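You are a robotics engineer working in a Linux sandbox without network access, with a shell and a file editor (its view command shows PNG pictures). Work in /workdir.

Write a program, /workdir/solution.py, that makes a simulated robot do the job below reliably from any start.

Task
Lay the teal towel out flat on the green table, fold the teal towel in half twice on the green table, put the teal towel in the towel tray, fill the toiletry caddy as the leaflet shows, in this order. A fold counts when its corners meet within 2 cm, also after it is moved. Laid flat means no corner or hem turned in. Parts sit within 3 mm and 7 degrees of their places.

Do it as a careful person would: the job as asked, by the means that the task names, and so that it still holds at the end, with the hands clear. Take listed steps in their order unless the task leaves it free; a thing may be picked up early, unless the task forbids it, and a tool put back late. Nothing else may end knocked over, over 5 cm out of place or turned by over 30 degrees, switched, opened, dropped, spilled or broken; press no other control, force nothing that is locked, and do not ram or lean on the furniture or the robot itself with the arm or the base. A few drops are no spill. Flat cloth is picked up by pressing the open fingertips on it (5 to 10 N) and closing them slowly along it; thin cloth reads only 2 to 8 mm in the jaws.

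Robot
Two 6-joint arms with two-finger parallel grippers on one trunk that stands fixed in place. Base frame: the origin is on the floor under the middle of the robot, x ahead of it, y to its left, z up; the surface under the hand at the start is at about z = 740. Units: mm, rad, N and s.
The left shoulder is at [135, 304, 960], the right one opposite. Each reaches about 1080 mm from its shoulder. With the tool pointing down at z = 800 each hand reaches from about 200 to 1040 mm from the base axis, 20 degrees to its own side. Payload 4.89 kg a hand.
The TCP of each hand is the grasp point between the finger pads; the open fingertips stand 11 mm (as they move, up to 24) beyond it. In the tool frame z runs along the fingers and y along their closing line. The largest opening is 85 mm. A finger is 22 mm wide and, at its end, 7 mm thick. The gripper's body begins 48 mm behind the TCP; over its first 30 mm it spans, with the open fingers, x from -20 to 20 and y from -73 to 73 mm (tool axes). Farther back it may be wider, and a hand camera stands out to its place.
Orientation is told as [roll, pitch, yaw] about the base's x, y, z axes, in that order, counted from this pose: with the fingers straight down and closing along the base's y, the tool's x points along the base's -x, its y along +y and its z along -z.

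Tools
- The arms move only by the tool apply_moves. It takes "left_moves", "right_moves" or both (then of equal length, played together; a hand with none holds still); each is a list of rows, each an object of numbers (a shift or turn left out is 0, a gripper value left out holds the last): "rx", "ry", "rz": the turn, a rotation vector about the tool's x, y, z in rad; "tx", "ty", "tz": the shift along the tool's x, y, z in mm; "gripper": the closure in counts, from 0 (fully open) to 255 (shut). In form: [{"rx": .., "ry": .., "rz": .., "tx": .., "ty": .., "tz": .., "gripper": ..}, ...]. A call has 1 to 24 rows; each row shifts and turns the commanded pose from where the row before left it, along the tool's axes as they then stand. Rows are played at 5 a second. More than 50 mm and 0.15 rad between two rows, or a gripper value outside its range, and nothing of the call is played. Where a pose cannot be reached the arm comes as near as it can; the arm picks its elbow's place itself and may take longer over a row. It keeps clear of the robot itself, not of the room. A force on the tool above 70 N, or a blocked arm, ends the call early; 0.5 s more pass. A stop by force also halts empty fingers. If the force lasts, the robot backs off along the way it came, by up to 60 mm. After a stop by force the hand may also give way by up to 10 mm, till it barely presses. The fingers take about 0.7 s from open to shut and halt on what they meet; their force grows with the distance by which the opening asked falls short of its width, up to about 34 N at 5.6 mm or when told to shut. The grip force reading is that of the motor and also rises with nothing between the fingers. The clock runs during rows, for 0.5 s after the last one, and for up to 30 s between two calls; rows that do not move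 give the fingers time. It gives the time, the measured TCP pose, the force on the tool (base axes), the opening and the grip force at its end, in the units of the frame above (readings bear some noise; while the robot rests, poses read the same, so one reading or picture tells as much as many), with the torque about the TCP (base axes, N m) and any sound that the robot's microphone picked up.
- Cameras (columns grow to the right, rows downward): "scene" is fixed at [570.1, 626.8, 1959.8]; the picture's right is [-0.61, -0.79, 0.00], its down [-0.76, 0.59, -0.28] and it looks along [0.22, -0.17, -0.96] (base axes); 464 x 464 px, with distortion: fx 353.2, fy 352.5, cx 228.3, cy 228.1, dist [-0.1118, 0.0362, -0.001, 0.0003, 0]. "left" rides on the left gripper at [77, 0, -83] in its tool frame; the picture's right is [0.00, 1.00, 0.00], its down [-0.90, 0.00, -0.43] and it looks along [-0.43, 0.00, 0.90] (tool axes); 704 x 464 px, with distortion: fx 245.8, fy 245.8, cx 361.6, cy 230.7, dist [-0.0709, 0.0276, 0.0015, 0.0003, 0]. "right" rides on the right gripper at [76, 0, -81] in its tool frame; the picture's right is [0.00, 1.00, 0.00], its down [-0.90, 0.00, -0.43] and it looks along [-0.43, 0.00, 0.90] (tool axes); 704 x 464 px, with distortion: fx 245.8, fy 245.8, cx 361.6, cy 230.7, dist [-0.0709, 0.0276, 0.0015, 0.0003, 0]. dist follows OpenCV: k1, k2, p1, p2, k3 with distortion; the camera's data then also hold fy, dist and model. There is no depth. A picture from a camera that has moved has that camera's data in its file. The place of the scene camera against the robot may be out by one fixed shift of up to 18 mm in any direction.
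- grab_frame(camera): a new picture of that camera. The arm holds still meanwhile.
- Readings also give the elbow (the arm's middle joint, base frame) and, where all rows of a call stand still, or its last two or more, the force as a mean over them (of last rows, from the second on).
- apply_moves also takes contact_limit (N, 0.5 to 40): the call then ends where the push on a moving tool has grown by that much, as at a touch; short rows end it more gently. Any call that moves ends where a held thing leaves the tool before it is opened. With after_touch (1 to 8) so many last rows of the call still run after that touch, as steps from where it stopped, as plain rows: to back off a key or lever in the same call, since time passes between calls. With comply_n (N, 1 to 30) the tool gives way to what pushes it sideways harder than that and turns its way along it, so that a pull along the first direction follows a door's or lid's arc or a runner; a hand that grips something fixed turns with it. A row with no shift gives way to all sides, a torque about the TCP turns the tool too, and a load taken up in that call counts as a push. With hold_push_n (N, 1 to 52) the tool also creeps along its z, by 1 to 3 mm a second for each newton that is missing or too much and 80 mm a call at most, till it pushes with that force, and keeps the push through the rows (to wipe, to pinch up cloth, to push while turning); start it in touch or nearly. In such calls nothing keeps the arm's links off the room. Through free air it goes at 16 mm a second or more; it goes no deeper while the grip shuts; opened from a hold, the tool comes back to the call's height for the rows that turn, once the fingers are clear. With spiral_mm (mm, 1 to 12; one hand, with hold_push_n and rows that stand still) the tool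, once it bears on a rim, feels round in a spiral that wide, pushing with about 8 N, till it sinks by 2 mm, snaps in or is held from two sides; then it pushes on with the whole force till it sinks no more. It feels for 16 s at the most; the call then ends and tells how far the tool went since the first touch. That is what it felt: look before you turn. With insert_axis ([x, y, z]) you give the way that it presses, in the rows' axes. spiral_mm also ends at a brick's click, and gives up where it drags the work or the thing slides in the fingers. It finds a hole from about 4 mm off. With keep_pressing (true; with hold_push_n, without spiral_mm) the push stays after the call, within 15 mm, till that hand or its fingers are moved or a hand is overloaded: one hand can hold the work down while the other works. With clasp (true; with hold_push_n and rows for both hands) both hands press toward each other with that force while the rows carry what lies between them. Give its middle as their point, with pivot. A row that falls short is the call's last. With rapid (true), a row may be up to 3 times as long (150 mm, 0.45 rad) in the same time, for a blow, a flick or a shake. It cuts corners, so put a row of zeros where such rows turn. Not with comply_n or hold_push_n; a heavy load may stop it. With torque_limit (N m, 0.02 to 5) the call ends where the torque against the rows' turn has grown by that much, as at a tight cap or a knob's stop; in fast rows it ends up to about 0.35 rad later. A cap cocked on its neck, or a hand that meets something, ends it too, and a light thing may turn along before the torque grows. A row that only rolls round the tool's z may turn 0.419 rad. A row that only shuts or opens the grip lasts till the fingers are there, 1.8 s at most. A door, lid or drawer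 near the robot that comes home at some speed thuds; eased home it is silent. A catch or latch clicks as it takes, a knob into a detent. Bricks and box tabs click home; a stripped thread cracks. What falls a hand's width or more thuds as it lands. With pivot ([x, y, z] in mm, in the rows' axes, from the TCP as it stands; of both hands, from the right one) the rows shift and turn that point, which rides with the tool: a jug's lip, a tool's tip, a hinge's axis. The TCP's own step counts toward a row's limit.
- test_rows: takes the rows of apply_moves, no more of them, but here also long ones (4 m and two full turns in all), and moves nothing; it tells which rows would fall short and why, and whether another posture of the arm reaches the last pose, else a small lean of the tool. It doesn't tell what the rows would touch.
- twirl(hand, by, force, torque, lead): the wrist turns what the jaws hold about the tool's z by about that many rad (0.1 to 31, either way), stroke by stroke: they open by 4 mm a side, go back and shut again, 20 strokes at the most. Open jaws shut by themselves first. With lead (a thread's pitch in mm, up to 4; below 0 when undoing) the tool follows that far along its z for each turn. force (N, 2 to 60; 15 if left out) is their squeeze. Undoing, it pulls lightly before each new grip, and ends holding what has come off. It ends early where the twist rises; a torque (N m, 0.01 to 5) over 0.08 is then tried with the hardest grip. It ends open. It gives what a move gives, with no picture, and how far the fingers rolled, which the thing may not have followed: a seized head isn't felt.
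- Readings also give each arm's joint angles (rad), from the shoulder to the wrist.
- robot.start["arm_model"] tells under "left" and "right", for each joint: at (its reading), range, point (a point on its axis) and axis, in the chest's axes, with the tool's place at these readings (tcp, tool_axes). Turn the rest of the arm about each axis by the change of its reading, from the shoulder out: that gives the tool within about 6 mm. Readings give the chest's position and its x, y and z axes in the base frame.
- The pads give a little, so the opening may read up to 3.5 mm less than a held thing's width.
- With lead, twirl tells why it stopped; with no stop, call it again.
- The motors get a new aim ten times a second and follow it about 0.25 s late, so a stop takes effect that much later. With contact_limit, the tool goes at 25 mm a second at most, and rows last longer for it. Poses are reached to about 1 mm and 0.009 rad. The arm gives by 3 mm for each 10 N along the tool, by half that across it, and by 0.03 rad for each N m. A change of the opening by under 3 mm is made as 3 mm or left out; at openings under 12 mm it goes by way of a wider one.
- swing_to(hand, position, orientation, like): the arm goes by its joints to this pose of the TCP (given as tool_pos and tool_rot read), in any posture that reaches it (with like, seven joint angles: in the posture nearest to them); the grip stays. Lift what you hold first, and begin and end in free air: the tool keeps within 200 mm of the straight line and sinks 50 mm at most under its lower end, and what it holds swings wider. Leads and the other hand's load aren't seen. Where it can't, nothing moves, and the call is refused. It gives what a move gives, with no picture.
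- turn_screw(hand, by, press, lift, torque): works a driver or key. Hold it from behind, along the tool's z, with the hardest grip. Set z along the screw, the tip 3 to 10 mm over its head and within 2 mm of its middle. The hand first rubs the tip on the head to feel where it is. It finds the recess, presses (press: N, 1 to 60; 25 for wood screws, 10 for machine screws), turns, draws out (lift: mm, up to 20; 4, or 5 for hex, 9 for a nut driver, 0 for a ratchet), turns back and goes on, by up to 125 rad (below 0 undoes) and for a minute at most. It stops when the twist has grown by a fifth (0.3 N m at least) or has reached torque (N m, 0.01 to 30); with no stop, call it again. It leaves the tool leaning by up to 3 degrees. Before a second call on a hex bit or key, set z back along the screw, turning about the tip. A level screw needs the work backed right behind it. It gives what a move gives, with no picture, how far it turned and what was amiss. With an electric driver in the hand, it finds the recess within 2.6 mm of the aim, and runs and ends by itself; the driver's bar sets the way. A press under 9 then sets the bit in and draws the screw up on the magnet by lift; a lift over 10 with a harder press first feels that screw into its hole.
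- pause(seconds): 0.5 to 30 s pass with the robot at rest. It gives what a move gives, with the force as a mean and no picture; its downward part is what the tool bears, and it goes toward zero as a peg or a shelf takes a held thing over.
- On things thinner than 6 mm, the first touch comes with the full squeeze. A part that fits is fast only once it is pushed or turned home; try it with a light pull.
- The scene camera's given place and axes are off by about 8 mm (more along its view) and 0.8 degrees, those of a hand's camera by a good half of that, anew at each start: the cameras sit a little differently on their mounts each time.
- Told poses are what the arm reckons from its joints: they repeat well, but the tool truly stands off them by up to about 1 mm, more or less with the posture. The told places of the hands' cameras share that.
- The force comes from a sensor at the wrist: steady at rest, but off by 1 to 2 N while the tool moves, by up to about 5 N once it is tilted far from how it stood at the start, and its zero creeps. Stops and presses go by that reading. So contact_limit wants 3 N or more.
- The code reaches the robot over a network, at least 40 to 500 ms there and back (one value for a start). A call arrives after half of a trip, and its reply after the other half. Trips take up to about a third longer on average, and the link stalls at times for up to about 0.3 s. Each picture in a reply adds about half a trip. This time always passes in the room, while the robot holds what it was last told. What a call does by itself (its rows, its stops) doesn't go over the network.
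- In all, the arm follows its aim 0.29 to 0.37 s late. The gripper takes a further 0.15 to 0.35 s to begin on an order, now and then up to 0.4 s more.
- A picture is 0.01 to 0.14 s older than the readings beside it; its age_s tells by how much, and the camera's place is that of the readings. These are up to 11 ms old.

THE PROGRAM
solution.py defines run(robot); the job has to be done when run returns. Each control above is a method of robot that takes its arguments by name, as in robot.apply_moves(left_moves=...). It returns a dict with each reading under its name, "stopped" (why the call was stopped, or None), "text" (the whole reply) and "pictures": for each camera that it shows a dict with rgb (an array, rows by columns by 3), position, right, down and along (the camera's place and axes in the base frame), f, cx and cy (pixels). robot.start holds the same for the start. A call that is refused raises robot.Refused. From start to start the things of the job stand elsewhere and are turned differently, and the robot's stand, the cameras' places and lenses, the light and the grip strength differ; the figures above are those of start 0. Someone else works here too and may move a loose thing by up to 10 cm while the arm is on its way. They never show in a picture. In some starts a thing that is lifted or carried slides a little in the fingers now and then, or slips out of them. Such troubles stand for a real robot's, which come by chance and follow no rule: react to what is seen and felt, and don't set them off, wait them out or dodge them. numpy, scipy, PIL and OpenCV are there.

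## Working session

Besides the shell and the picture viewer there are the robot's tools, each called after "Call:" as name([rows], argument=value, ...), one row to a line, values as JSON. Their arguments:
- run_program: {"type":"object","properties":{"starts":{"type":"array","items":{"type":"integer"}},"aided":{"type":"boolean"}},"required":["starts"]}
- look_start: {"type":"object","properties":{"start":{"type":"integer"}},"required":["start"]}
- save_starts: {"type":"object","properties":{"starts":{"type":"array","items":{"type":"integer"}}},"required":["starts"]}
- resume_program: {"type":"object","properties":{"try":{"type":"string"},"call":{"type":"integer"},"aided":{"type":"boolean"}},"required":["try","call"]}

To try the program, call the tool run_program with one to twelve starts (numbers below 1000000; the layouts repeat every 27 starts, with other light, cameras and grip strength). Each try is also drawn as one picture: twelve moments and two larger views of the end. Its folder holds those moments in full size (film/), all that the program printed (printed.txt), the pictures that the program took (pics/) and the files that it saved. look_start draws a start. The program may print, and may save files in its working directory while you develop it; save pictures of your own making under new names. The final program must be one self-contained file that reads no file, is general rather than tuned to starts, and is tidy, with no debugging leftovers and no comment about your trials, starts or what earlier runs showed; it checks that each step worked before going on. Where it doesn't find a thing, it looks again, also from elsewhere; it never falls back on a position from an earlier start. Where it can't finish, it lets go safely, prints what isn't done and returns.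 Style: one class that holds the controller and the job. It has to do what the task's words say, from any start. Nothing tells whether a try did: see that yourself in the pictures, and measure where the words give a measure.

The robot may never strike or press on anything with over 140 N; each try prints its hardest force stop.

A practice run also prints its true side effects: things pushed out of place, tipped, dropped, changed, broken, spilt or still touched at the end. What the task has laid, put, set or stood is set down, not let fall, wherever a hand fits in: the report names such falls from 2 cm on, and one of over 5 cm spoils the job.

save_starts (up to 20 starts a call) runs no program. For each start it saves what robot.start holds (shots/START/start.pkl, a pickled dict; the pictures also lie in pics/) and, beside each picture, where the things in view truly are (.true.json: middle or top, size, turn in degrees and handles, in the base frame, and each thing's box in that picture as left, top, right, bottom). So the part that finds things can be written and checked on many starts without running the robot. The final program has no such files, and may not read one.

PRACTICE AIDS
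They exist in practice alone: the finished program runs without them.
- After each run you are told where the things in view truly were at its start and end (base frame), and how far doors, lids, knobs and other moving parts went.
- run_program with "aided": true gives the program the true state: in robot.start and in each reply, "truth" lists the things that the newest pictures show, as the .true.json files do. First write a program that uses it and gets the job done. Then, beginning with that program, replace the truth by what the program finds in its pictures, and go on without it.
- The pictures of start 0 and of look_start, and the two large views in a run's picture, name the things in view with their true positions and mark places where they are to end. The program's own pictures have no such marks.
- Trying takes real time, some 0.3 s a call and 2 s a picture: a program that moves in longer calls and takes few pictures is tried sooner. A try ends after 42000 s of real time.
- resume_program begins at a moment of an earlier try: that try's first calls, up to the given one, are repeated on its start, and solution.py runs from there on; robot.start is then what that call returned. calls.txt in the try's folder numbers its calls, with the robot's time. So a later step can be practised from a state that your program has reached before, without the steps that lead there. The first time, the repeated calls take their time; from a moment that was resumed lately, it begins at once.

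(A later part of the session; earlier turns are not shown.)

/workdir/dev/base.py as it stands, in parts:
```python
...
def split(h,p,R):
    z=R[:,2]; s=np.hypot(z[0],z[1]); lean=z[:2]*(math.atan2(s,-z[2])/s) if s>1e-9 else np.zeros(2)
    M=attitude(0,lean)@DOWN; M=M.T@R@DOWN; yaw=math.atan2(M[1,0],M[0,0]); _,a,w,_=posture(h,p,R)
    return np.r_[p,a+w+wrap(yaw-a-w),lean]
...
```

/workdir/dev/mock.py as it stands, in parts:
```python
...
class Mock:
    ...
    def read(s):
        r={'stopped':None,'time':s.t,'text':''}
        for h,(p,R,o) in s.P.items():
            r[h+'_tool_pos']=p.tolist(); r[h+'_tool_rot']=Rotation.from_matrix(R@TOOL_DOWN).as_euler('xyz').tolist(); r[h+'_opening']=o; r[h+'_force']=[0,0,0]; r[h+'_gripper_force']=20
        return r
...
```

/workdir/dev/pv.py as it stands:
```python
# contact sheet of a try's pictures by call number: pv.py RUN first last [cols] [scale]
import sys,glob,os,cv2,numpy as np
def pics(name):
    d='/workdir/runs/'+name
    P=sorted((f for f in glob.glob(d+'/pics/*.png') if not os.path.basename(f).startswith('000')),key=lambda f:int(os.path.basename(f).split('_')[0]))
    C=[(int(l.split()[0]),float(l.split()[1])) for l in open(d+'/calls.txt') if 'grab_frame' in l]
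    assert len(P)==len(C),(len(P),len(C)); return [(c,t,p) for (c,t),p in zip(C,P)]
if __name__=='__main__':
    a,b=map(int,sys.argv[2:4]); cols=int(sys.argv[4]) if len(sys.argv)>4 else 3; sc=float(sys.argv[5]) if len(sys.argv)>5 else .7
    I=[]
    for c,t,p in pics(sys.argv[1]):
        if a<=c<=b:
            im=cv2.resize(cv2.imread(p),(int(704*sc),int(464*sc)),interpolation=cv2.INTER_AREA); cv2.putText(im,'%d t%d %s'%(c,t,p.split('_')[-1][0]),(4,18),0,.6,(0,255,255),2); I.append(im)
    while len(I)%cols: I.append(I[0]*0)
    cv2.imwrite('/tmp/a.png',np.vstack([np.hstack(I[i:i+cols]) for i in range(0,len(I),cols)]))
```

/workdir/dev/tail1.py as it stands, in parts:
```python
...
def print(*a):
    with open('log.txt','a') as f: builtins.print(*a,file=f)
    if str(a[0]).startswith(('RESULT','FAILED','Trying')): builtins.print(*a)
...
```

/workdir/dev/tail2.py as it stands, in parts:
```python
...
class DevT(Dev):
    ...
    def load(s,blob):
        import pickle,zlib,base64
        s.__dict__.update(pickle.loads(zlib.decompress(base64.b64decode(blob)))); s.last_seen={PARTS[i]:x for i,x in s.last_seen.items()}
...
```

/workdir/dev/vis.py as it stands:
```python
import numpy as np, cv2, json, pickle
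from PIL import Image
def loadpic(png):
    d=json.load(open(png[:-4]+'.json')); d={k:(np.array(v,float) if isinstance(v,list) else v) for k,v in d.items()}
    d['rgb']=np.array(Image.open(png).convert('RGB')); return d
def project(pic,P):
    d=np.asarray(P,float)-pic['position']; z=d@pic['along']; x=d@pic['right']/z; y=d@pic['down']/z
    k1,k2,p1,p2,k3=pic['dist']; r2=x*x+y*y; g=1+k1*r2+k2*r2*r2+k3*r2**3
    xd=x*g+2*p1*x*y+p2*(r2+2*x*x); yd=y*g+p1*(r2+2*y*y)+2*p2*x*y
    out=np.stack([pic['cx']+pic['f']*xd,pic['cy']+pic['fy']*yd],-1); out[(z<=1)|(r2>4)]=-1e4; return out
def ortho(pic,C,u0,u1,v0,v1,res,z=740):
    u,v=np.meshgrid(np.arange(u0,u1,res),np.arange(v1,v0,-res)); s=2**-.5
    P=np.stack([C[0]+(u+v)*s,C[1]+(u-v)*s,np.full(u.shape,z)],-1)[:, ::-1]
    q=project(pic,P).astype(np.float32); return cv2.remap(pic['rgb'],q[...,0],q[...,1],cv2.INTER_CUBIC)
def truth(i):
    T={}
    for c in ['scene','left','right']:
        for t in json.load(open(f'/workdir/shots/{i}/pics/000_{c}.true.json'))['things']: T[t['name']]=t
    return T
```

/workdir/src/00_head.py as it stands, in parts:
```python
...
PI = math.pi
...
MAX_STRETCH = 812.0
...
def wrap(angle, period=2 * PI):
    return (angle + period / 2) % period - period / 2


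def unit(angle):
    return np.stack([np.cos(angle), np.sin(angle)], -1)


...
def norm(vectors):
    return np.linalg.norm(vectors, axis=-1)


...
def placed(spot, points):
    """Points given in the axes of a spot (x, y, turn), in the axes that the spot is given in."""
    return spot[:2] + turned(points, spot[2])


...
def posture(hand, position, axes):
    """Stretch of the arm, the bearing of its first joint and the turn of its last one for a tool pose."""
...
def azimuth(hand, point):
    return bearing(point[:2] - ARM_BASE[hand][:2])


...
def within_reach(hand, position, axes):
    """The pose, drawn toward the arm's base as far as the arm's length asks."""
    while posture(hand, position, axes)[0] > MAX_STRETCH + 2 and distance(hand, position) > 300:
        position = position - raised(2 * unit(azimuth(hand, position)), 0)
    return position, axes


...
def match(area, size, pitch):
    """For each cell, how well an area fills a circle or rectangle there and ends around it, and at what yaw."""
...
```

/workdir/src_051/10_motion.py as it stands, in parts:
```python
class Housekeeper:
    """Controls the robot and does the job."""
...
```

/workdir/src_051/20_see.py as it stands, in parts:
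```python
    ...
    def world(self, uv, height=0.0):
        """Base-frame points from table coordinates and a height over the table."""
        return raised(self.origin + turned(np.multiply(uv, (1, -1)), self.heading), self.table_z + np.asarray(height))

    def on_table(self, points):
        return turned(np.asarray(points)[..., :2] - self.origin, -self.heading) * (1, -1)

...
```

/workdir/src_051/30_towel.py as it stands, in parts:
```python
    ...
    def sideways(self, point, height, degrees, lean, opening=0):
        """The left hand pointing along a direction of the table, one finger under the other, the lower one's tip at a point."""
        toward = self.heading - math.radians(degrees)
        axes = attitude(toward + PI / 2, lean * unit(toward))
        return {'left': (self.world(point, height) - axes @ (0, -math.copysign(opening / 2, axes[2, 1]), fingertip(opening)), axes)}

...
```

View /tmp/a.png

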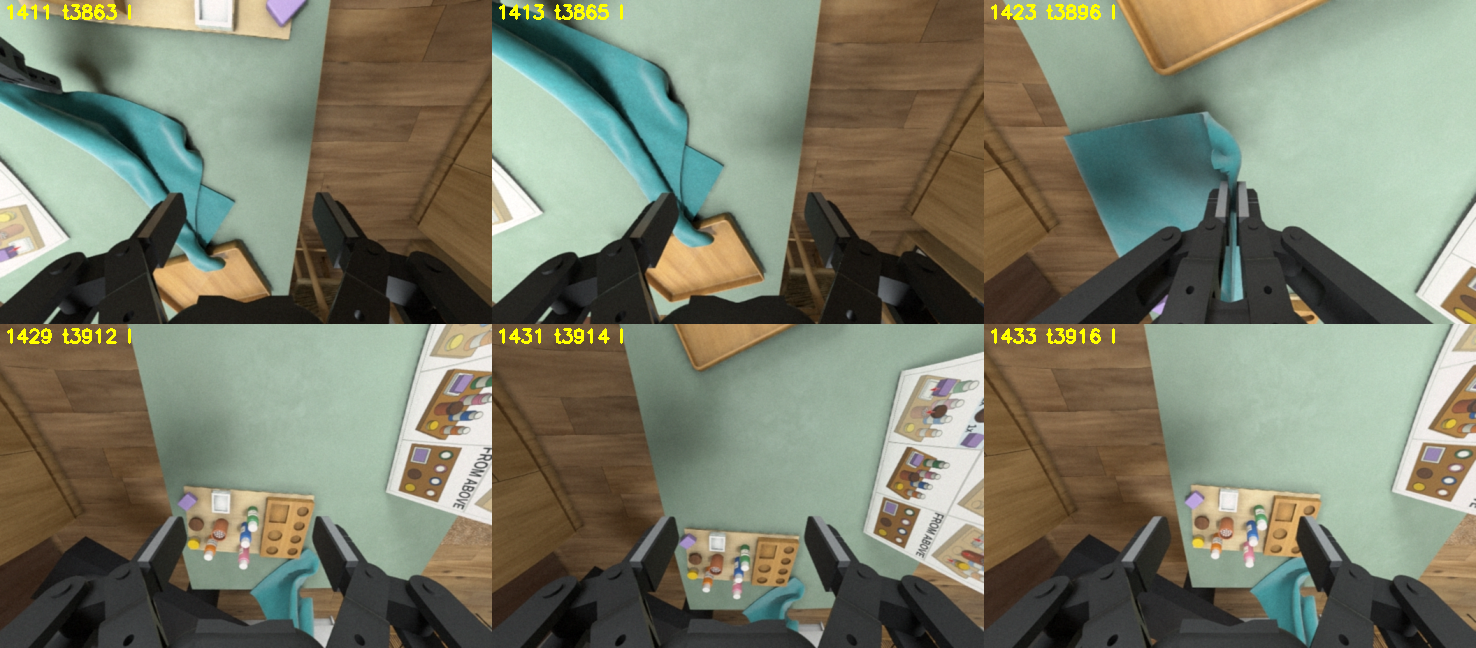

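```bash
cd /workdir; n=$(wc -l < runs/051_start110/calls.txt); echo $n; tail -75 runs/051_start110/calls.txt | grep grab | tr '\n' ';'; python3 dev/pv.py 051_start110 $((n-62)) $n 4 .55; ls runs/051_start110/film; cat /tmp/g1.py
```

```text
2078
2012 5362.0 s grab_frame;2014 5365.1 s grab_frame;2022 5382.5 s grab_frame;2024 5385.1 s grab_frame;2027 5393.9 s grab_frame;2029 5396.2 s grab_frame;2031 5399.1 s grab_frame;2033 5402.1 s grab_frame;2035 5405.2 s grab_frame;2037 5408.1 s grab_frame;2039 5410.5 s grab_frame;2041 5414.3 s grab_frame;2043 5416.7 s grab_frame;2045 5421.0 s grab_frame;2048 5428.1 s grab_frame;2050 5430.4 s grab_frame;2057 5446.7 s grab_frame;2059 5448.9 s grab_frame;00_0s.png
01_108s.png
02_230s.png
03_568s.png
04_978s.png
05_1344s.png
06_2058s.png
07_2667s.png
08_3280s.png
09_4036s.png
10_4710s.png
11_5501s.png
exec(open('/workdir/dev/off.py').read())
name=sys.argv[1]; k=bearings(name); i=0; out=[]
print(name,'parts',len(k.last_seen),k.tints['left'])
while i<len(k.P):
    j=k.meta(i)
    if 'left' in k.P[i][2] and j['position'][2]<k.table_z+30:
        k.i=i-2; shape=k.see_towel((0,0),260,4); C=k.loose_corners(shape)
        g=[norm(p-p[:,None]).max() for p in (C[:,:2],C[:,:2]+LAYER_CREEP[:len(C)])]
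        print('  #%d t%d'%k.P[i][:2],'box',np.sort(cv2.minAreaRect(shape.line.astype(np.float32))[1]).round(),'at',C[1,:2].round(),' '.join('(%d,%d,%d)'%(*(c-C[1])[:2].round(),c[2]) for c in C),'gap %.0f %.0f'%tuple(g)); i+=10; out.append(C)
    else: i+=1
pickle.dump(out,open('/tmp/g_%s.pkl'%name,'wb'))
```

View /tmp/a.png

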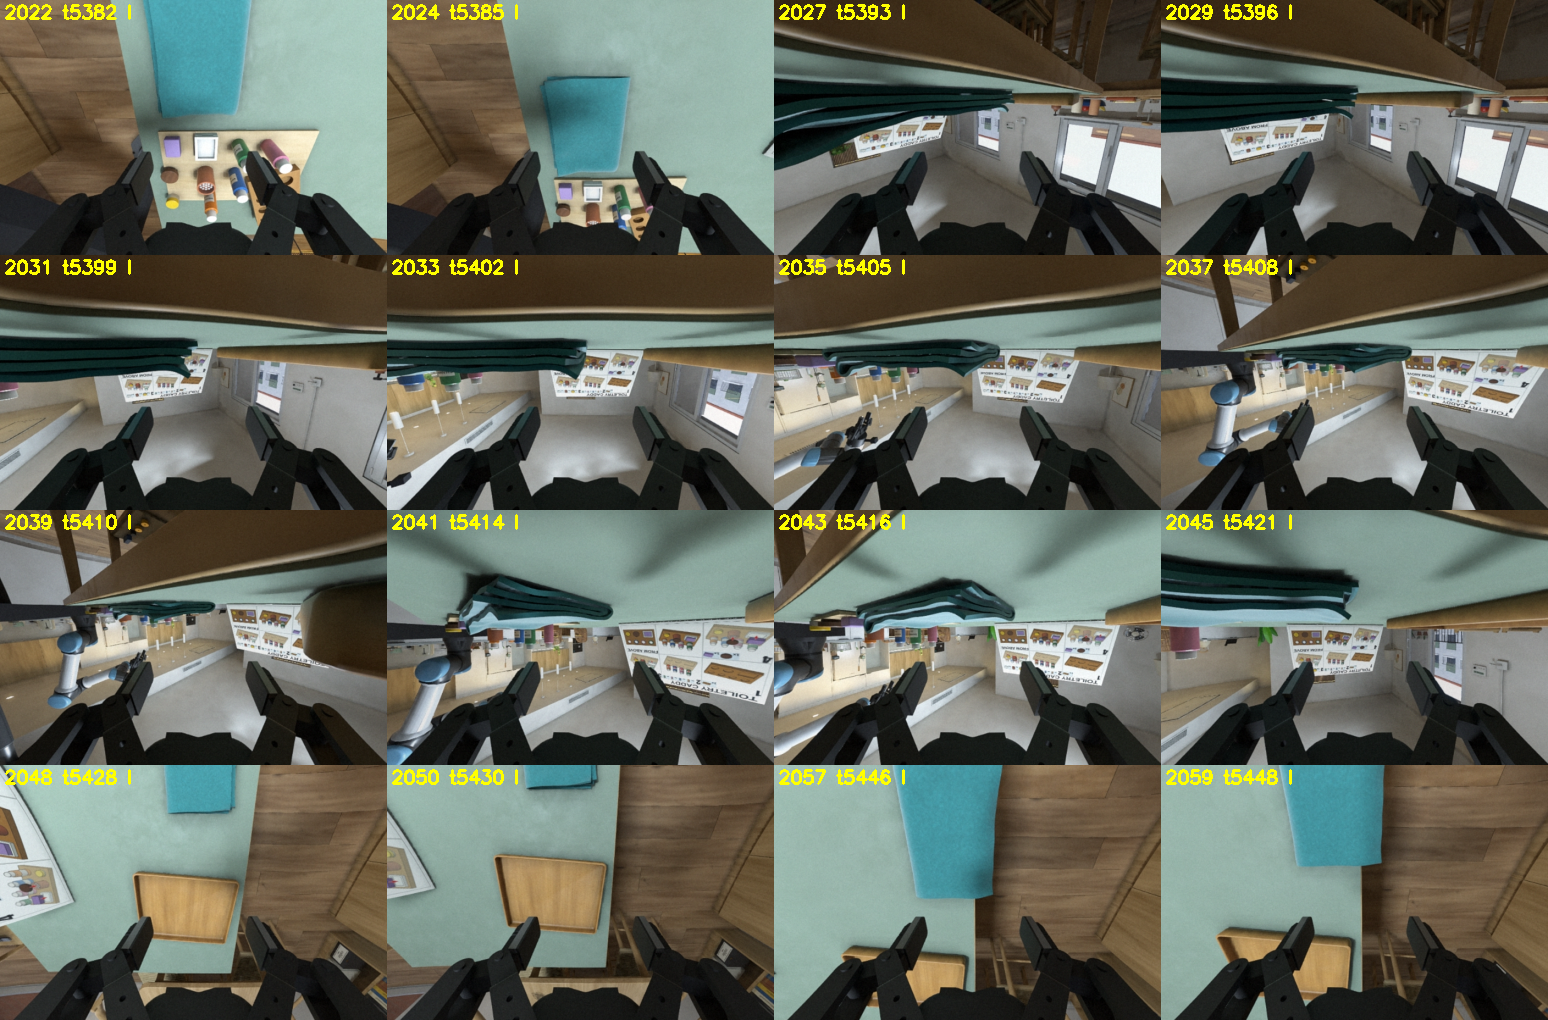

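View /workdir/runs/051_start110/film.png

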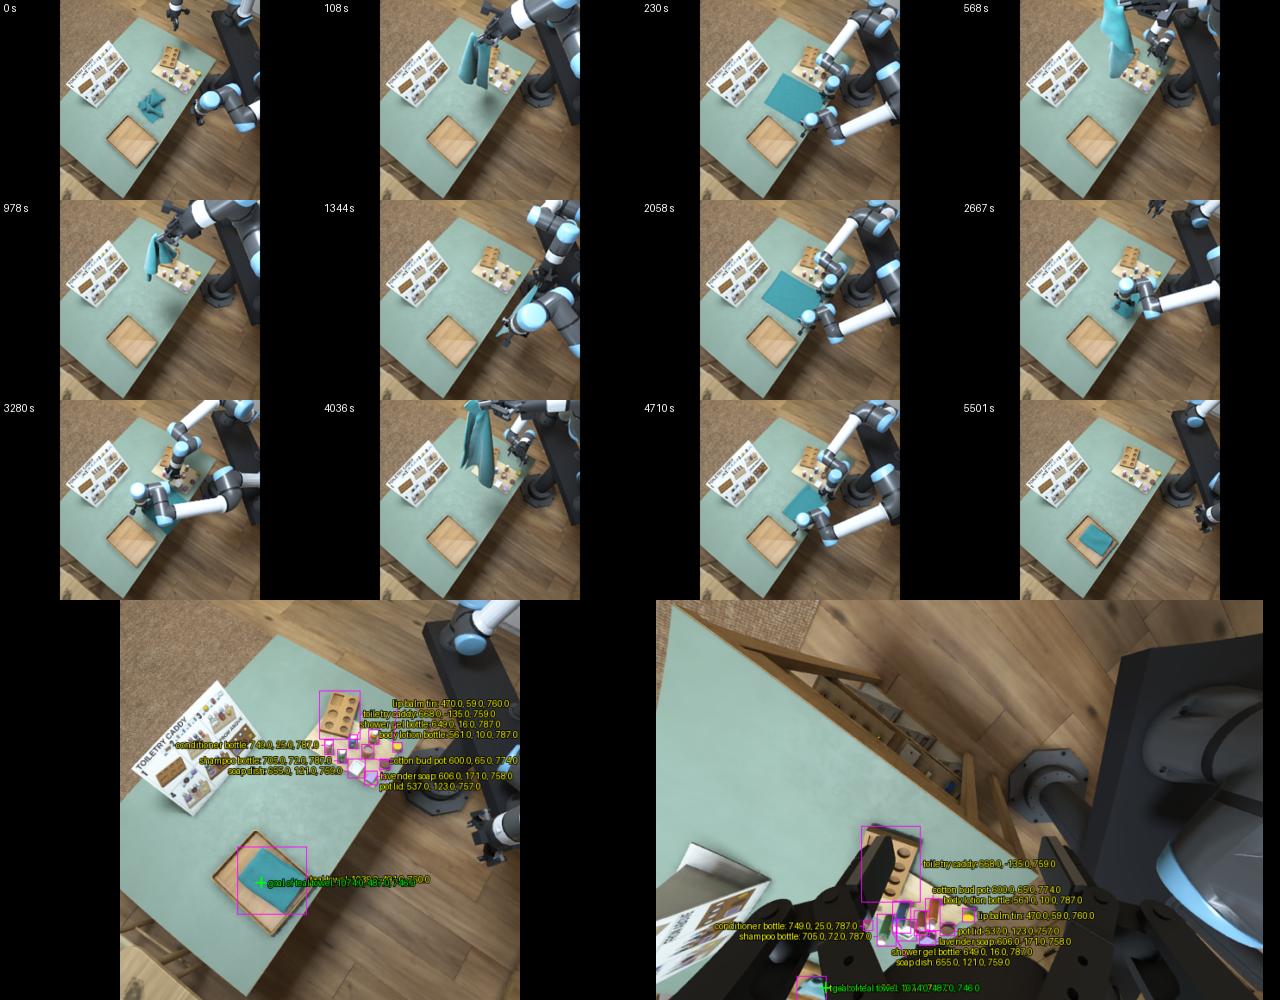

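```bash
cd /workdir; cp src_051/*.py /tmp/ 2>/dev/null; ls /tmp/g_051* ; python3 - <<'E'
import pickle,glob,numpy as np,json
CR=np.array([(0, -2), (-3, -3), (3, 3), (4, 5)])
n=lambda p:np.linalg.norm(p-p[:,None],axis=-1).max()
for f in sorted(glob.glob('/tmp/g_051*')):
    o=pickle.load(open(f,'rb'))
    if not o: continue
    C=o[-1]
    print(f[-7:-4],' '.join('(%d,%d,%d)'%(*(c-C[1])[:2].round(),c[2]) for c in C),'%.1f %.1f'%(n(C[:,:2]),n(C[:,:2]+CR[:len(C)])))
E
ls runs/051_start108 runs/051_start108/film; ls runs/*.txt runs/*.json 2>/dev/null; grep -h 'RESULT gap\|fold2T' runs/04[89]_*/log.txt runs/050_*/log.txt | cut -c1-110 | head -70
```

```text
/tmp/g_051_start108.pkl
/tmp/g_051_start109.pkl
/tmp/g_051_start110.pkl
/tmp/g_051_start111.pkl
/tmp/g_051_start112.pkl
/tmp/g_051_start113.pkl
/tmp/g_051_start114.pkl
/tmp/g_051_start115.pkl
/tmp/g_051_start116.pkl
/tmp/g_051_start117.pkl
/tmp/g_051_start118.pkl
/tmp/g_051_start119.pkl
108 (-8,6,3) (0,0,8) (3,-7,13) (-2,8,20) 17.0 17.5
109 (2,9,4) (0,0,8) (-5,-7,15) (-3,4,20) 17.5 13.3
110 (7,5,3) (0,0,9) (-7,-7,15) (0,6,27) 18.4 17.0
111 (3,9,4) (0,0,10) (0,-7,15) (-4,-1,23) 16.3 11.7
112 (-3,10,3) (0,0,9) (-2,-5,14) (-8,4,21) 15.0 12.1
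113 (4,8,6) (0,0,11) (-1,-4,17) (1,7,27) 13.0 17.0
114 (5,9,6) (0,0,13) (-2,-8,20) (-1,0,25) 18.4 12.8
115 (-9,6,3) (0,0,9) (-7,-6,12) (-5,7,22) 13.2 15.3
116 (-4,8,3) (0,0,8) (3,-5,14) (1,7,20) 14.8 17.0
117 (5,11,4) (0,0,9) (-1,-5,15) (1,2,23) 17.1 14.4
118 (-12,4,4) (0,0,7) (-5,-9,15) (-12,7,23) 17.5 19.0
119 (-35,1,9) (0,0,23) (-5,4,28) 35.0 34.0
runs/051_start108:
calls.txt
film
film.png
off.pkl
pics
printed.txt
solution.py

runs/051_start108/film:
00_0s.png
01_44s.png
02_84s.png
03_116s.png
04_175s.png
05_252s.png
06_357s.png
07_491s.png
08_677s.png
09_796s.png
10_936s.png
11_1075s.png
RESULT gap seen 9 true 22
RESULT gap seen 20 true 20
#361 t850 fold2T True box(156,209) t850 (292,105,9) (276,106,16) (278,99,21) (282,106,31) open 0.26 top 36
RESULT fold2T True box(156,209) t850 max 16 (-16,1,7) (-14,-6,12) (-10,1,22)
RESULT gap seen 34 true 39
RESULT gap seen 21 true 23
RESULT gap seen 15 true 26
RESULT gap seen 39 true 39
RESULT gap seen 18 true 17
#195 t462 fold2T True box(147,209) t462 (214,129,32) (200,133,21) (202,138,15) (206,134,10) open 0.27 top 38
RESULT fold2T True box(147,209) t462 max 16 (-4,4,5) (-6,-1,11) (8,-6,22)
RESULT gap seen 21 true 20
RESULT gap seen 12 true 34
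RESULT gap seen 16 true 17
#368 t997 fold2T True box(148,211) t997 (258,101,29) (244,92,18) (244,93,12) (245,104,9) open 0.27 top 40
RESULT fold2T True box(148,211) t997 max 17 (-1,-11,3) (-1,-12,9) (13,-3,20)
RESULT gap seen 15 true 22
RESULT gap seen 15 true 16
#257 t589 fold2T True box(150,213) t589 (191,205,28) (186,207,22) (185,209,11) (196,201,9) open 0.26 top 41
RESULT fold2T True box(150,213) t589 max 13 (-11,8,2) (-10,6,13) (-4,4,19)
RESULT gap seen 28 true 38
RESULT gap seen 18 true 17
#348 t773 fold2T True box(149,206) t773 (255,76,17) (259,78,11) (269,78,32) (255,74,24) open 0.27 top 41
RESULT fold2T True box(149,206) t773 max 15 (-4,-1,6) (-4,-4,13) (11,1,21)
RESULT gap seen 19 true 20
RESULT gap seen 17 true 18
#195 t470 fold2T True box(150,209) t470 (215,92,30) (196,90,18) (199,91,12) (204,106,9) open 0.27 top 38
RESULT fold2T True box(150,209) t470 max 19 (-5,-15,3) (-8,-16,9) (11,-13,21)
RESULT gap seen 18.0 true 19
RESULT gap seen 18.8 true 19
RESULT gap seen 17.2 true 18
#364 t872 fold2T True box(155,206) t872 (282,93,12) (262,96,13) (267,88,21) (273,91,32) open 0.26 top 37
RESULT fold2T True box(155,206) t872 max 20 (-20,3,1) (-14,-6,9) (-8,-3,20)
RESULT gap seen 19.4 true 20
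RESULT gap seen 17.7 true 19
RESULT gap seen 13.4 true 13
#528 t1426 fold2T True box(155,214) t1426 (292,83,24) (298,86,32) (297,87,10) (286,89,14) open 0.26 top 44
RESULT fold2T True box(155,214) t1426 max 13 (-11,3,4) (-5,-4,14) (1,-1,22)
RESULT gap seen 21.4 true 22
RESULT gap seen 21.5 true 22
RESULT gap seen 13.4 true 13
#606 t1543 fold2T True box(150,211) t1543 (270,113,21) (280,116,28) (280,121,9) (268,119,15) open 0.27 top 36
RESULT fold2T True box(150,211) t1543 max 13 (-13,-1,6) (-11,-8,12) (0,-4,19)
RESULT gap seen 17.9 true 19
RESULT gap seen 16.1 true 18
#522 t1313 fold2T True box(150,214) t1313 (239,106,28) (235,107,23) (235,110,16) (248,106,9) open 0.26 top 38
RESULT fold2T True box(150,214) t1313 max 14 (-13,4,7) (-13,1,14) (-9,-1,19)
RESULT gap seen 17.5 true 17
#194 t428 fold2T True box(150,207) t428 (285,89,29) (268,84,21) (269,85,15) (273,89,9) open 0.27 top 39
RESULT fold2T True box(150,207) t428 max 17 (-5,-4,6) (-6,-4,12) (11,0,20)
RESULT gap seen 21.8 true 21
RESULT gap seen 26.4 true 25
RESULT gap seen 22.7 true 23
RESULT gap seen 23.3 true 21
RESULT gap seen 15.0 true 16
#542 t1324 fold2T True box(153,213) t1324 (244,110,16) (255,107,10) (256,106,27) (247,107,21) open 0.26 top 41
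RESULT fold2T True box(153,213) t1324 max 12 (-11,4,6) (-8,1,11) (1,-1,17)
RESULT gap seen 22.2 true 22
RESULT gap seen 22.8 true 23
RESULT gap seen 21.1 true 21
RESULT gap seen 21.1 true 22
RESULT gap seen 16.5 true 17
#599 t1445 fold2T True box(150,205) t1445 (255,142,28) (242,140,24) (246,137,18) (254,136,11) open 0.27 top 36
RESULT fold2T True box(150,205) t1445 max 14 (-8,1,7) (-12,3,13) (1,6,17)
RESULT gap seen 19.0 true 20
```

```bash
cd /workdir; python3 -c "
import cv2,numpy as np
I=[]
for f,c in (('runs/051_start110/film/11_5501s.png',None),('runs/051_start108/film/11_1075s.png',None)):
    im=cv2.imread(f); print(im.shape)
    m=(im[...,0].astype(int)-im[...,2]>45)&(im[...,1].astype(int)-im[...,2]>40)&(abs(im[...,0].astype(int)-im[...,1])<22)
    y,x=np.median(np.nonzero(m),1).astype(int)
    I.append(cv2.resize(im[y-55:y+55,x-55:x+55],None,fx=6,fy=6,interpolation=cv2.INTER_CUBIC))
cv2.imwrite('/tmp/a.png',np.hstack(I))"; grep -l peek dev/*.py /tmp/*.py; ls runs/*/peek_* | wc -l; python3 - <<'E'
import pickle,glob
for f in sorted(glob.glob('/workdir/runs/*/peek_*.bin')):
    d=pickle.load(open(f,'rb'))
    if d.get('kind')=='tray': print(f,len(d['views']))
E
```

```text
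(400, 640, 3)
(400, 640, 3)
dev/pk.py
dev/tail2.py
dev/x2.py
/tmp/c1.py
/tmp/c2.py
/tmp/ld.py
39
```

View /tmp/a.png

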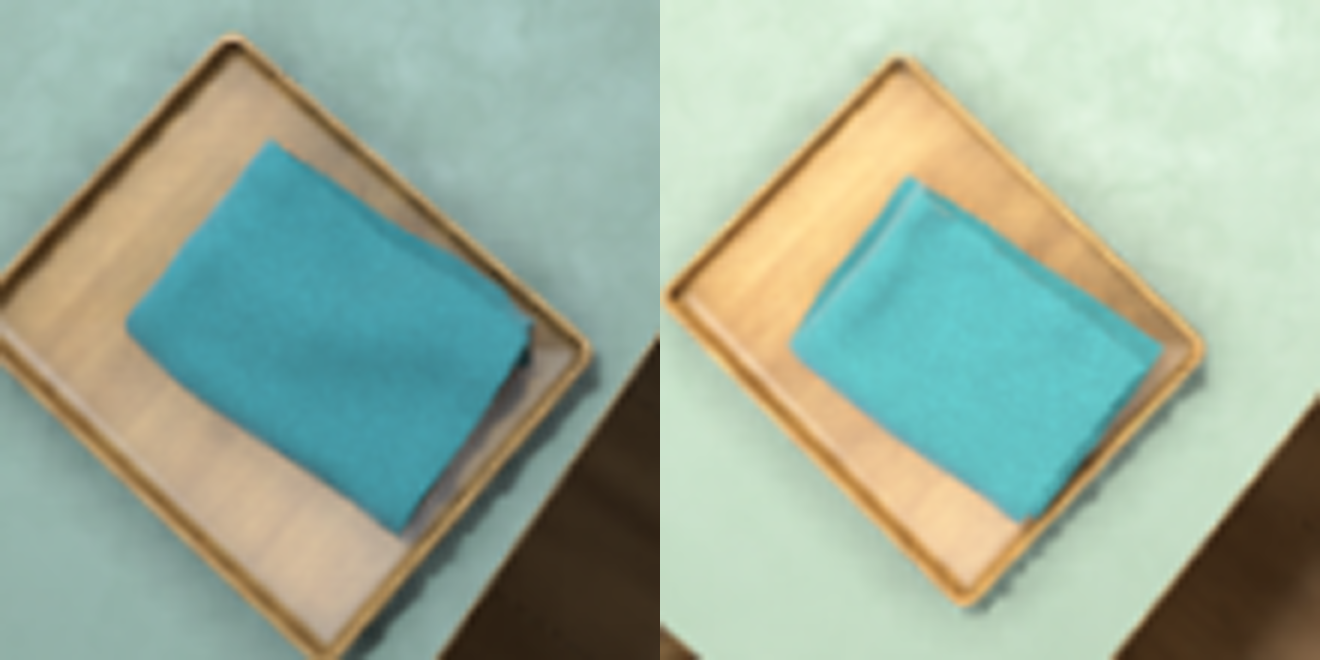

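```bash
cd /workdir; cat dev/off.py; cat > /tmp/t1.py <<'E'
import re,glob,numpy as np,math
for f in sorted(glob.glob('/workdir/runs/04[4-9]_*/log.txt')+glob.glob('/workdir/runs/050_*/log.txt')):
    L=open(f).read().split('\n'); tray=None; D=None
    for i,l in enumerate(L):
        m=re.search(r' tray \[\s*([-\d.]+)\s+([-\d.]+)\s+([-\d.]+)',l)
        if m: tray=np.array(list(map(float,m.groups())))
        m=re.search(r'RESULT lifted D(\d+)',l)
        if m: D=int(m.group(1))
        if re.match(r'#\d+ t\d+ fold2T',l):
            Q=np.array([list(map(int,q)) for q in re.findall(r' \((-?\d+),(-?\d+),(-?\d+)\)',l)]); Q=Q[Q[:,2].argsort()]
            a=math.radians(tray[2]); R=np.array([[math.cos(a),-math.sin(a)],[math.sin(a),math.cos(a)]])
            P=(Q[:,:2]-tray[:2])@R+(114,144)
            C=np.array([list(map(int,q)) for q in re.findall(r'\((-?\d+),(-?\d+)\)f',L[i-1])]).reshape(-1,2); C=(C-tray[:2])@R+(114,144)
            print(f[14:-8],'D',D,'tray %.0f'%tray[2],' '.join('(%d,%d,%d)'%(*p.round(),z) for p,z in zip(P,Q[:,2])),'max %.0f'%np.linalg.norm(P-P[:,None],axis=-1).max(),'|',C[np.argsort(C@(1,2))].round().astype(int).tolist())
E
python3 /tmp/t1.py
```

```text
# offline: bearings of an unaided try from its pictures.  k=bearings('051_start110'); k.view(call)
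import sys,glob,json,pickle,os
sys.path.insert(0,'/workdir/dev')
exec(''.join(open(f).read() for f in sorted(glob.glob('/workdir/src/[0-8]*.py'))))
from pv import pics
np.set_printoptions(precision=1,suppress=True,linewidth=200)
class Off(Housekeeper):
    start={}
    def __init__(s,name):
        super().__init__(s); s.P=pics(name); s.i=0; s.open=85
    def move(s,*a,**k): return True
    def park(s,h): pass
    def rise(s,*a): pass
    def withdraw(s): pass
    def fits(s,*a): return True
    def meta(s,i):
        return {a:(np.array(b) if isinstance(b,list) else b) for a,b in json.load(open(s.P[i][2][:-3]+'json')).items()}
    def grab_frame(s,camera): return {'pictures':{camera:s.j}}
    def look(s,camera='left',load=None):
        f=s.P[s.i][2]; assert camera in f.split('/')[-1],(camera,f); j=s.j=s.meta(s.i); s.i+=1; j['rgb']=cv2.imread(f)[...,::-1].copy()
        R=Rotation.from_matrix(np.array([j['right'],j['down'],j['along']]).T@np.array([[0,1,0],[-.903,0,-.43],[-.43,0,.903]])).as_matrix()
        s.reading=dict(s.reading,**{camera+'_tool_rot':Rotation.from_matrix(R@TOOL_DOWN).as_euler('xyz'),camera+'_tool_pos':j['position']-R@(77,0,-83),camera+'_opening':s.open})
        return super().look(camera,load)
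    def seek(s,call): s.i=next(i for i,p in enumerate(s.P) if p[0]>=call)
    def view(s,call,opening=85):
        s.seek(call); s.open=opening; v=s.look(s.P[s.i][2].split('_')[-1][:-4]); s.open=85; return v
def bearings(name):
    k=Off(name); f='/workdir/runs/%s/off.pkl'%name; keys=('mount','tints','table_z','origin','heading','board','caddy','reading')
    if os.path.exists(f): k.__dict__.update(pickle.load(open(f,'rb'))); k.last_seen={PARTS[i]:x for i,x in k.last_seen.items()}
    else:
        k.get_bearings(); pickle.dump({a:getattr(k,a) for a in keys}|{'last_seen':{PARTS.index(p):x for p,x in k.last_seen.items()}},open(f,'wb'))
    return k
045_start0 D 134 tray 5 (24,17,9) (9,22,13) (25,16,24) (35,17,27) max 27 | [[8, 25], [174, 3], [38, 206], [97, 219], [195, 180]]
045_start1 D 148 tray -24 (22,21,10) (12,33,14) (12,24,20) (19,20,26) max 16 | [[11, 21], [159, 11], [41, 227], [180, 217]]
045_start12 D 148 tray 28 (18,30,9) (13,23,15) (10,23,21) (25,24,29) max 15 | [[10, 23], [159, 7], [178, 130], [50, 218], [184, 191]]
045_start14 D 138 tray 7 (38,20,9) (16,29,13) (23,19,17) (23,27,24) max 24 | [[11, 24], [164, 3], [63, 227], [92, 217], [192, 183]]
045_start15 D 144 tray 27 (25,26,10) (13,25,15) (14,19,22) (25,32,31) max 17 | [[12, 21], [148, 7], [176, 145], [40, 224], [179, 201]]
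045_start20 D 148 tray -21 (20,22,11) (10,27,14) (11,24,20) (25,21,30) max 16 | [[12, 24], [157, 9], [42, 219], [177, 190], [139, 211]]
045_start22 D 148 tray -17 (27,29,10) (4,40,12) (11,26,20) (11,43,24) max 25 | [[2, 35], [153, 7], [99, 224], [78, 242], [193, 208]]
045_start3 D 142 tray 24 (20,24,10) (12,29,17) (13,23,23) (29,17,29) max 20 | [[11, 23], [158, 4], [170, 138], [44, 220], [183, 204]]
045_start4 D 148 tray -27 (18,34,9) (4,40,11) (16,25,19) (18,34,27) max 19 | [[4, 38], [154, 10], [41, 221], [71, 240], [190, 218]]
048_start0 D 138 tray 5 (34,20,9) (18,23,16) (19,16,21) (24,22,31) max 16 | [[15, 18], [167, 6], [65, 219], [95, 213], [190, 179]]
048_start16 D 148 tray -20 (20,24,10) (15,27,15) (15,21,21) (30,23,32) max 15 | [[15, 22], [161, 20], [33, 230], [125, 220], [169, 202]]
048_start21 D 148 tray 29 (19,34,9) (12,25,12) (12,24,18) (29,26,29) max 17 | [[14, 24], [161, 13], [45, 223], [184, 201]]
048_start4 D 148 tray -27 (25,22,9) (11,24,11) (13,23,22) (18,23,28) max 14 | [[12, 22], [162, 13], [42, 229], [69, 225], [178, 226]]
048_start5 D 148 tray 30 (15,28,11) (10,29,17) (9,27,24) (24,23,32) max 15 | [[9, 28], [155, 7], [59, 223], [45, 231], [179, 177], [185, 190], [177, 204]]
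048_start9 D 148 tray 2 (15,41,9) (10,26,12) (7,25,18) (26,26,30) max 19 | [[8, 27], [142, 5], [156, 19], [47, 228], [186, 202]]
049_start30 D 138 tray 24 (32,16,12) (15,27,13) (16,18,21) (23,18,32) max 20 | [[12, 21], [165, 1], [184, 137], [53, 216], [164, 205]]
049_start35 D 148 tray 5 (22,27,10) (11,30,14) (17,23,24) (23,26,32) max 12 | [[8, 28], [161, 10], [43, 227], [198, 218]]
049_start39 D 148 tray 28 (22,26,9) (11,30,15) (10,24,21) (20,22,28) max 13 | [[9, 25], [156, 10], [175, 134], [39, 225], [189, 213]]
049_start40 D 148 tray -5 (25,24,9) (12,27,16) (12,24,23) (16,24,28) max 14 | [[10, 24], [159, 7], [47, 223], [187, 213]]
049_start42 D 144 tray 27 (18,24,9) (13,22,15) (11,22,21) (29,18,29) max 18 | [[11, 24], [162, 2], [180, 135], [48, 223], [183, 198]]
049_start46 D 148 tray 7 (14,28,10) (4,32,16) (6,28,21) (15,26,27) max 13 | [[4, 32], [148, 4], [43, 225], [190, 211]]
049_start50 D 148 tray 12 (22,20,11) (14,23,18) (11,27,24) (24,26,28) max 13 | [[10, 28], [160, 8], [39, 227], [79, 217], [180, 185]]
```

```bash
cd /workdir; cat > /tmp/t2.py <<'E'
import sys,glob; sys.path.insert(0,'/workdir/dev')
exec(''.join(open(f).read() for f in sorted(glob.glob('/workdir/src/[0-8]*.py'))))
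from vis import truth
class R: start={}
for i in range(27):
    T=truth(i); k=Housekeeper(R()); k.heading=PI/4; k.origin=np.array(T['green table']['top'][:2])-421*unit(-PI/4)
    t=T['towel tray inside']; tray=np.r_[k.on_table(np.array(t['top'])),math.radians(wrap(45-t['yaw'],180))]
    out=[]
    for sh in ((0,0),(11,8)):
        def held(x, y, height, lean=1.2, back=0, opening=0):
            point = placed(tray, (x - 97+sh[0], y - 128+sh[1]) + (54 - back) * unit(math.radians(slant)))
            return k.sideways(point, height, math.degrees(tray[2]) + slant, lean, opening)
        for slant in range(58, 34, -2):
            if (posture('left', *held(56, 155, 200)['left'])[0] < MAX_STRETCH or tray[2] + math.radians(slant) < k.heading - azimuth('left', k.world(tray[:2])) + .15): break
        out.append((slant,[int(norm(within_reach('left',*held(*s)['left'])[0]-held(*s)['left'][0])) for s in ((54,155,224),(56,155,195),(66,130,160),(76,100,130),(78,66,103),(62,35,78),(0,0,44,1.05),(0,0,26,.3,52))]))
    print(i,(tray*[1,1,57.3]).round(),*out)
E
python3 /tmp/t2.py
```

```text
0 [370. 234.   5.] (48, [0, 0, 0, 0, 0, 0, 0, 0]) (36, [0, 2, 1, 1, 0, 0, 0, 0])
1 [269. 222. -24.] (58, [0, 0, 0, 0, 0, 0, 0, 0]) (58, [0, 0, 0, 0, 0, 0, 0, 0])
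2 [303. 181.   6.] (58, [0, 0, 0, 0, 0, 0, 0, 0]) (58, [0, 0, 0, 0, 0, 0, 0, 0])
3 [312. 241.  24.] (50, [0, 0, 2, 5, 2, 0, 0, 0]) (38, [0, 0, 1, 3, 2, 0, 0, 0])
4 [334. 269. -26.] (58, [2, 4, 0, 0, 0, 0, 0, 0]) (58, [13, 15, 0, 0, 0, 0, 0, 0])
5 [288. 227.  30.] (58, [0, 0, 0, 0, 0, 0, 0, 0]) (58, [0, 0, 4, 9, 9, 0, 0, 0])
6 [298. 233.   9.] (58, [0, 0, 0, 0, 0, 0, 0, 0]) (58, [0, 0, 0, 0, 0, 0, 0, 0])
7 [367. 200.   0.] (58, [0, 0, 0, 0, 0, 0, 0, 0]) (54, [0, 0, 0, 0, 0, 0, 0, 0])
8 [358. 213.   5.] (58, [0, 0, 0, 0, 0, 0, 0, 0]) (54, [0, 0, 0, 0, 0, 0, 0, 0])
9 [308. 212.   2.] (58, [0, 0, 0, 0, 0, 0, 0, 0]) (58, [0, 0, 0, 0, 0, 0, 0, 0])
10 [296. 193.  10.] (58, [0, 0, 0, 0, 0, 0, 0, 0]) (58, [0, 0, 0, 0, 0, 0, 0, 0])
11 [342. 232. -22.] (58, [0, 0, 0, 0, 0, 0, 0, 0]) (58, [0, 0, 0, 0, 0, 0, 0, 0])
12 [312. 266.  28.] (58, [0, 0, 0, 6, 6, 0, 0, 0]) (52, [0, 0, 3, 11, 10, 0, 0, 0])
13 [341. 219.  -5.] (58, [0, 0, 0, 0, 0, 0, 0, 0]) (58, [0, 0, 0, 0, 0, 0, 0, 0])
14 [353. 260.   7.] (50, [0, 0, 0, 2, 0, 0, 0, 0]) (36, [0, 0, 1, 1, 0, 0, 0, 0])
15 [303. 240.  27.] (54, [0, 0, 1, 8, 5, 0, 0, 0]) (44, [0, 0, 1, 7, 6, 0, 0, 0])
16 [325. 212. -20.] (58, [4, 6, 0, 0, 0, 0, 0, 0]) (58, [15, 17, 2, 0, 0, 0, 0, 0])
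17 [297. 239.  10.] (58, [0, 0, 0, 0, 0, 0, 0, 0]) (54, [0, 0, 0, 0, 0, 0, 0, 0])
18 [284. 276.  19.] (58, [0, 0, 0, 0, 0, 0, 0, 0]) (58, [0, 0, 0, 0, 0, 0, 0, 0])
19 [324. 233.   6.] (58, [0, 0, 0, 0, 0, 0, 0, 0]) (58, [0, 0, 0, 0, 0, 0, 0, 0])
20 [282. 232. -22.] (58, [0, 0, 0, 0, 0, 0, 0, 0]) (58, [6, 6, 0, 0, 0, 0, 0, 0])
21 [279. 244.  29.] (58, [0, 0, 0, 0, 0, 0, 0, 0]) (58, [0, 0, 0, 0, 0, 0, 0, 0])
22 [317. 248. -17.] (58, [0, 0, 0, 0, 0, 0, 0, 0]) (58, [0, 0, 0, 0, 0, 0, 0, 0])
23 [307. 275.  12.] (58, [0, 0, 0, 0, 0, 0, 0, 0]) (58, [0, 0, 0, 0, 0, 0, 0, 0])
24 [287. 222.  12.] (58, [0, 0, 0, 0, 0, 0, 0, 0]) (58, [0, 0, 0, 0, 0, 0, 0, 0])
25 [366. 208.  21.] (58, [0, 0, 0, 5, 4, 0, 0, 0]) (50, [0, 0, 1, 7, 5, 0, 0, 0])
26 [353. 241.   8.] (58, [0, 0, 1, 3, 0, 0, 0, 0]) (46, [0, 0, 0, 1, 0, 0, 0, 0])
```

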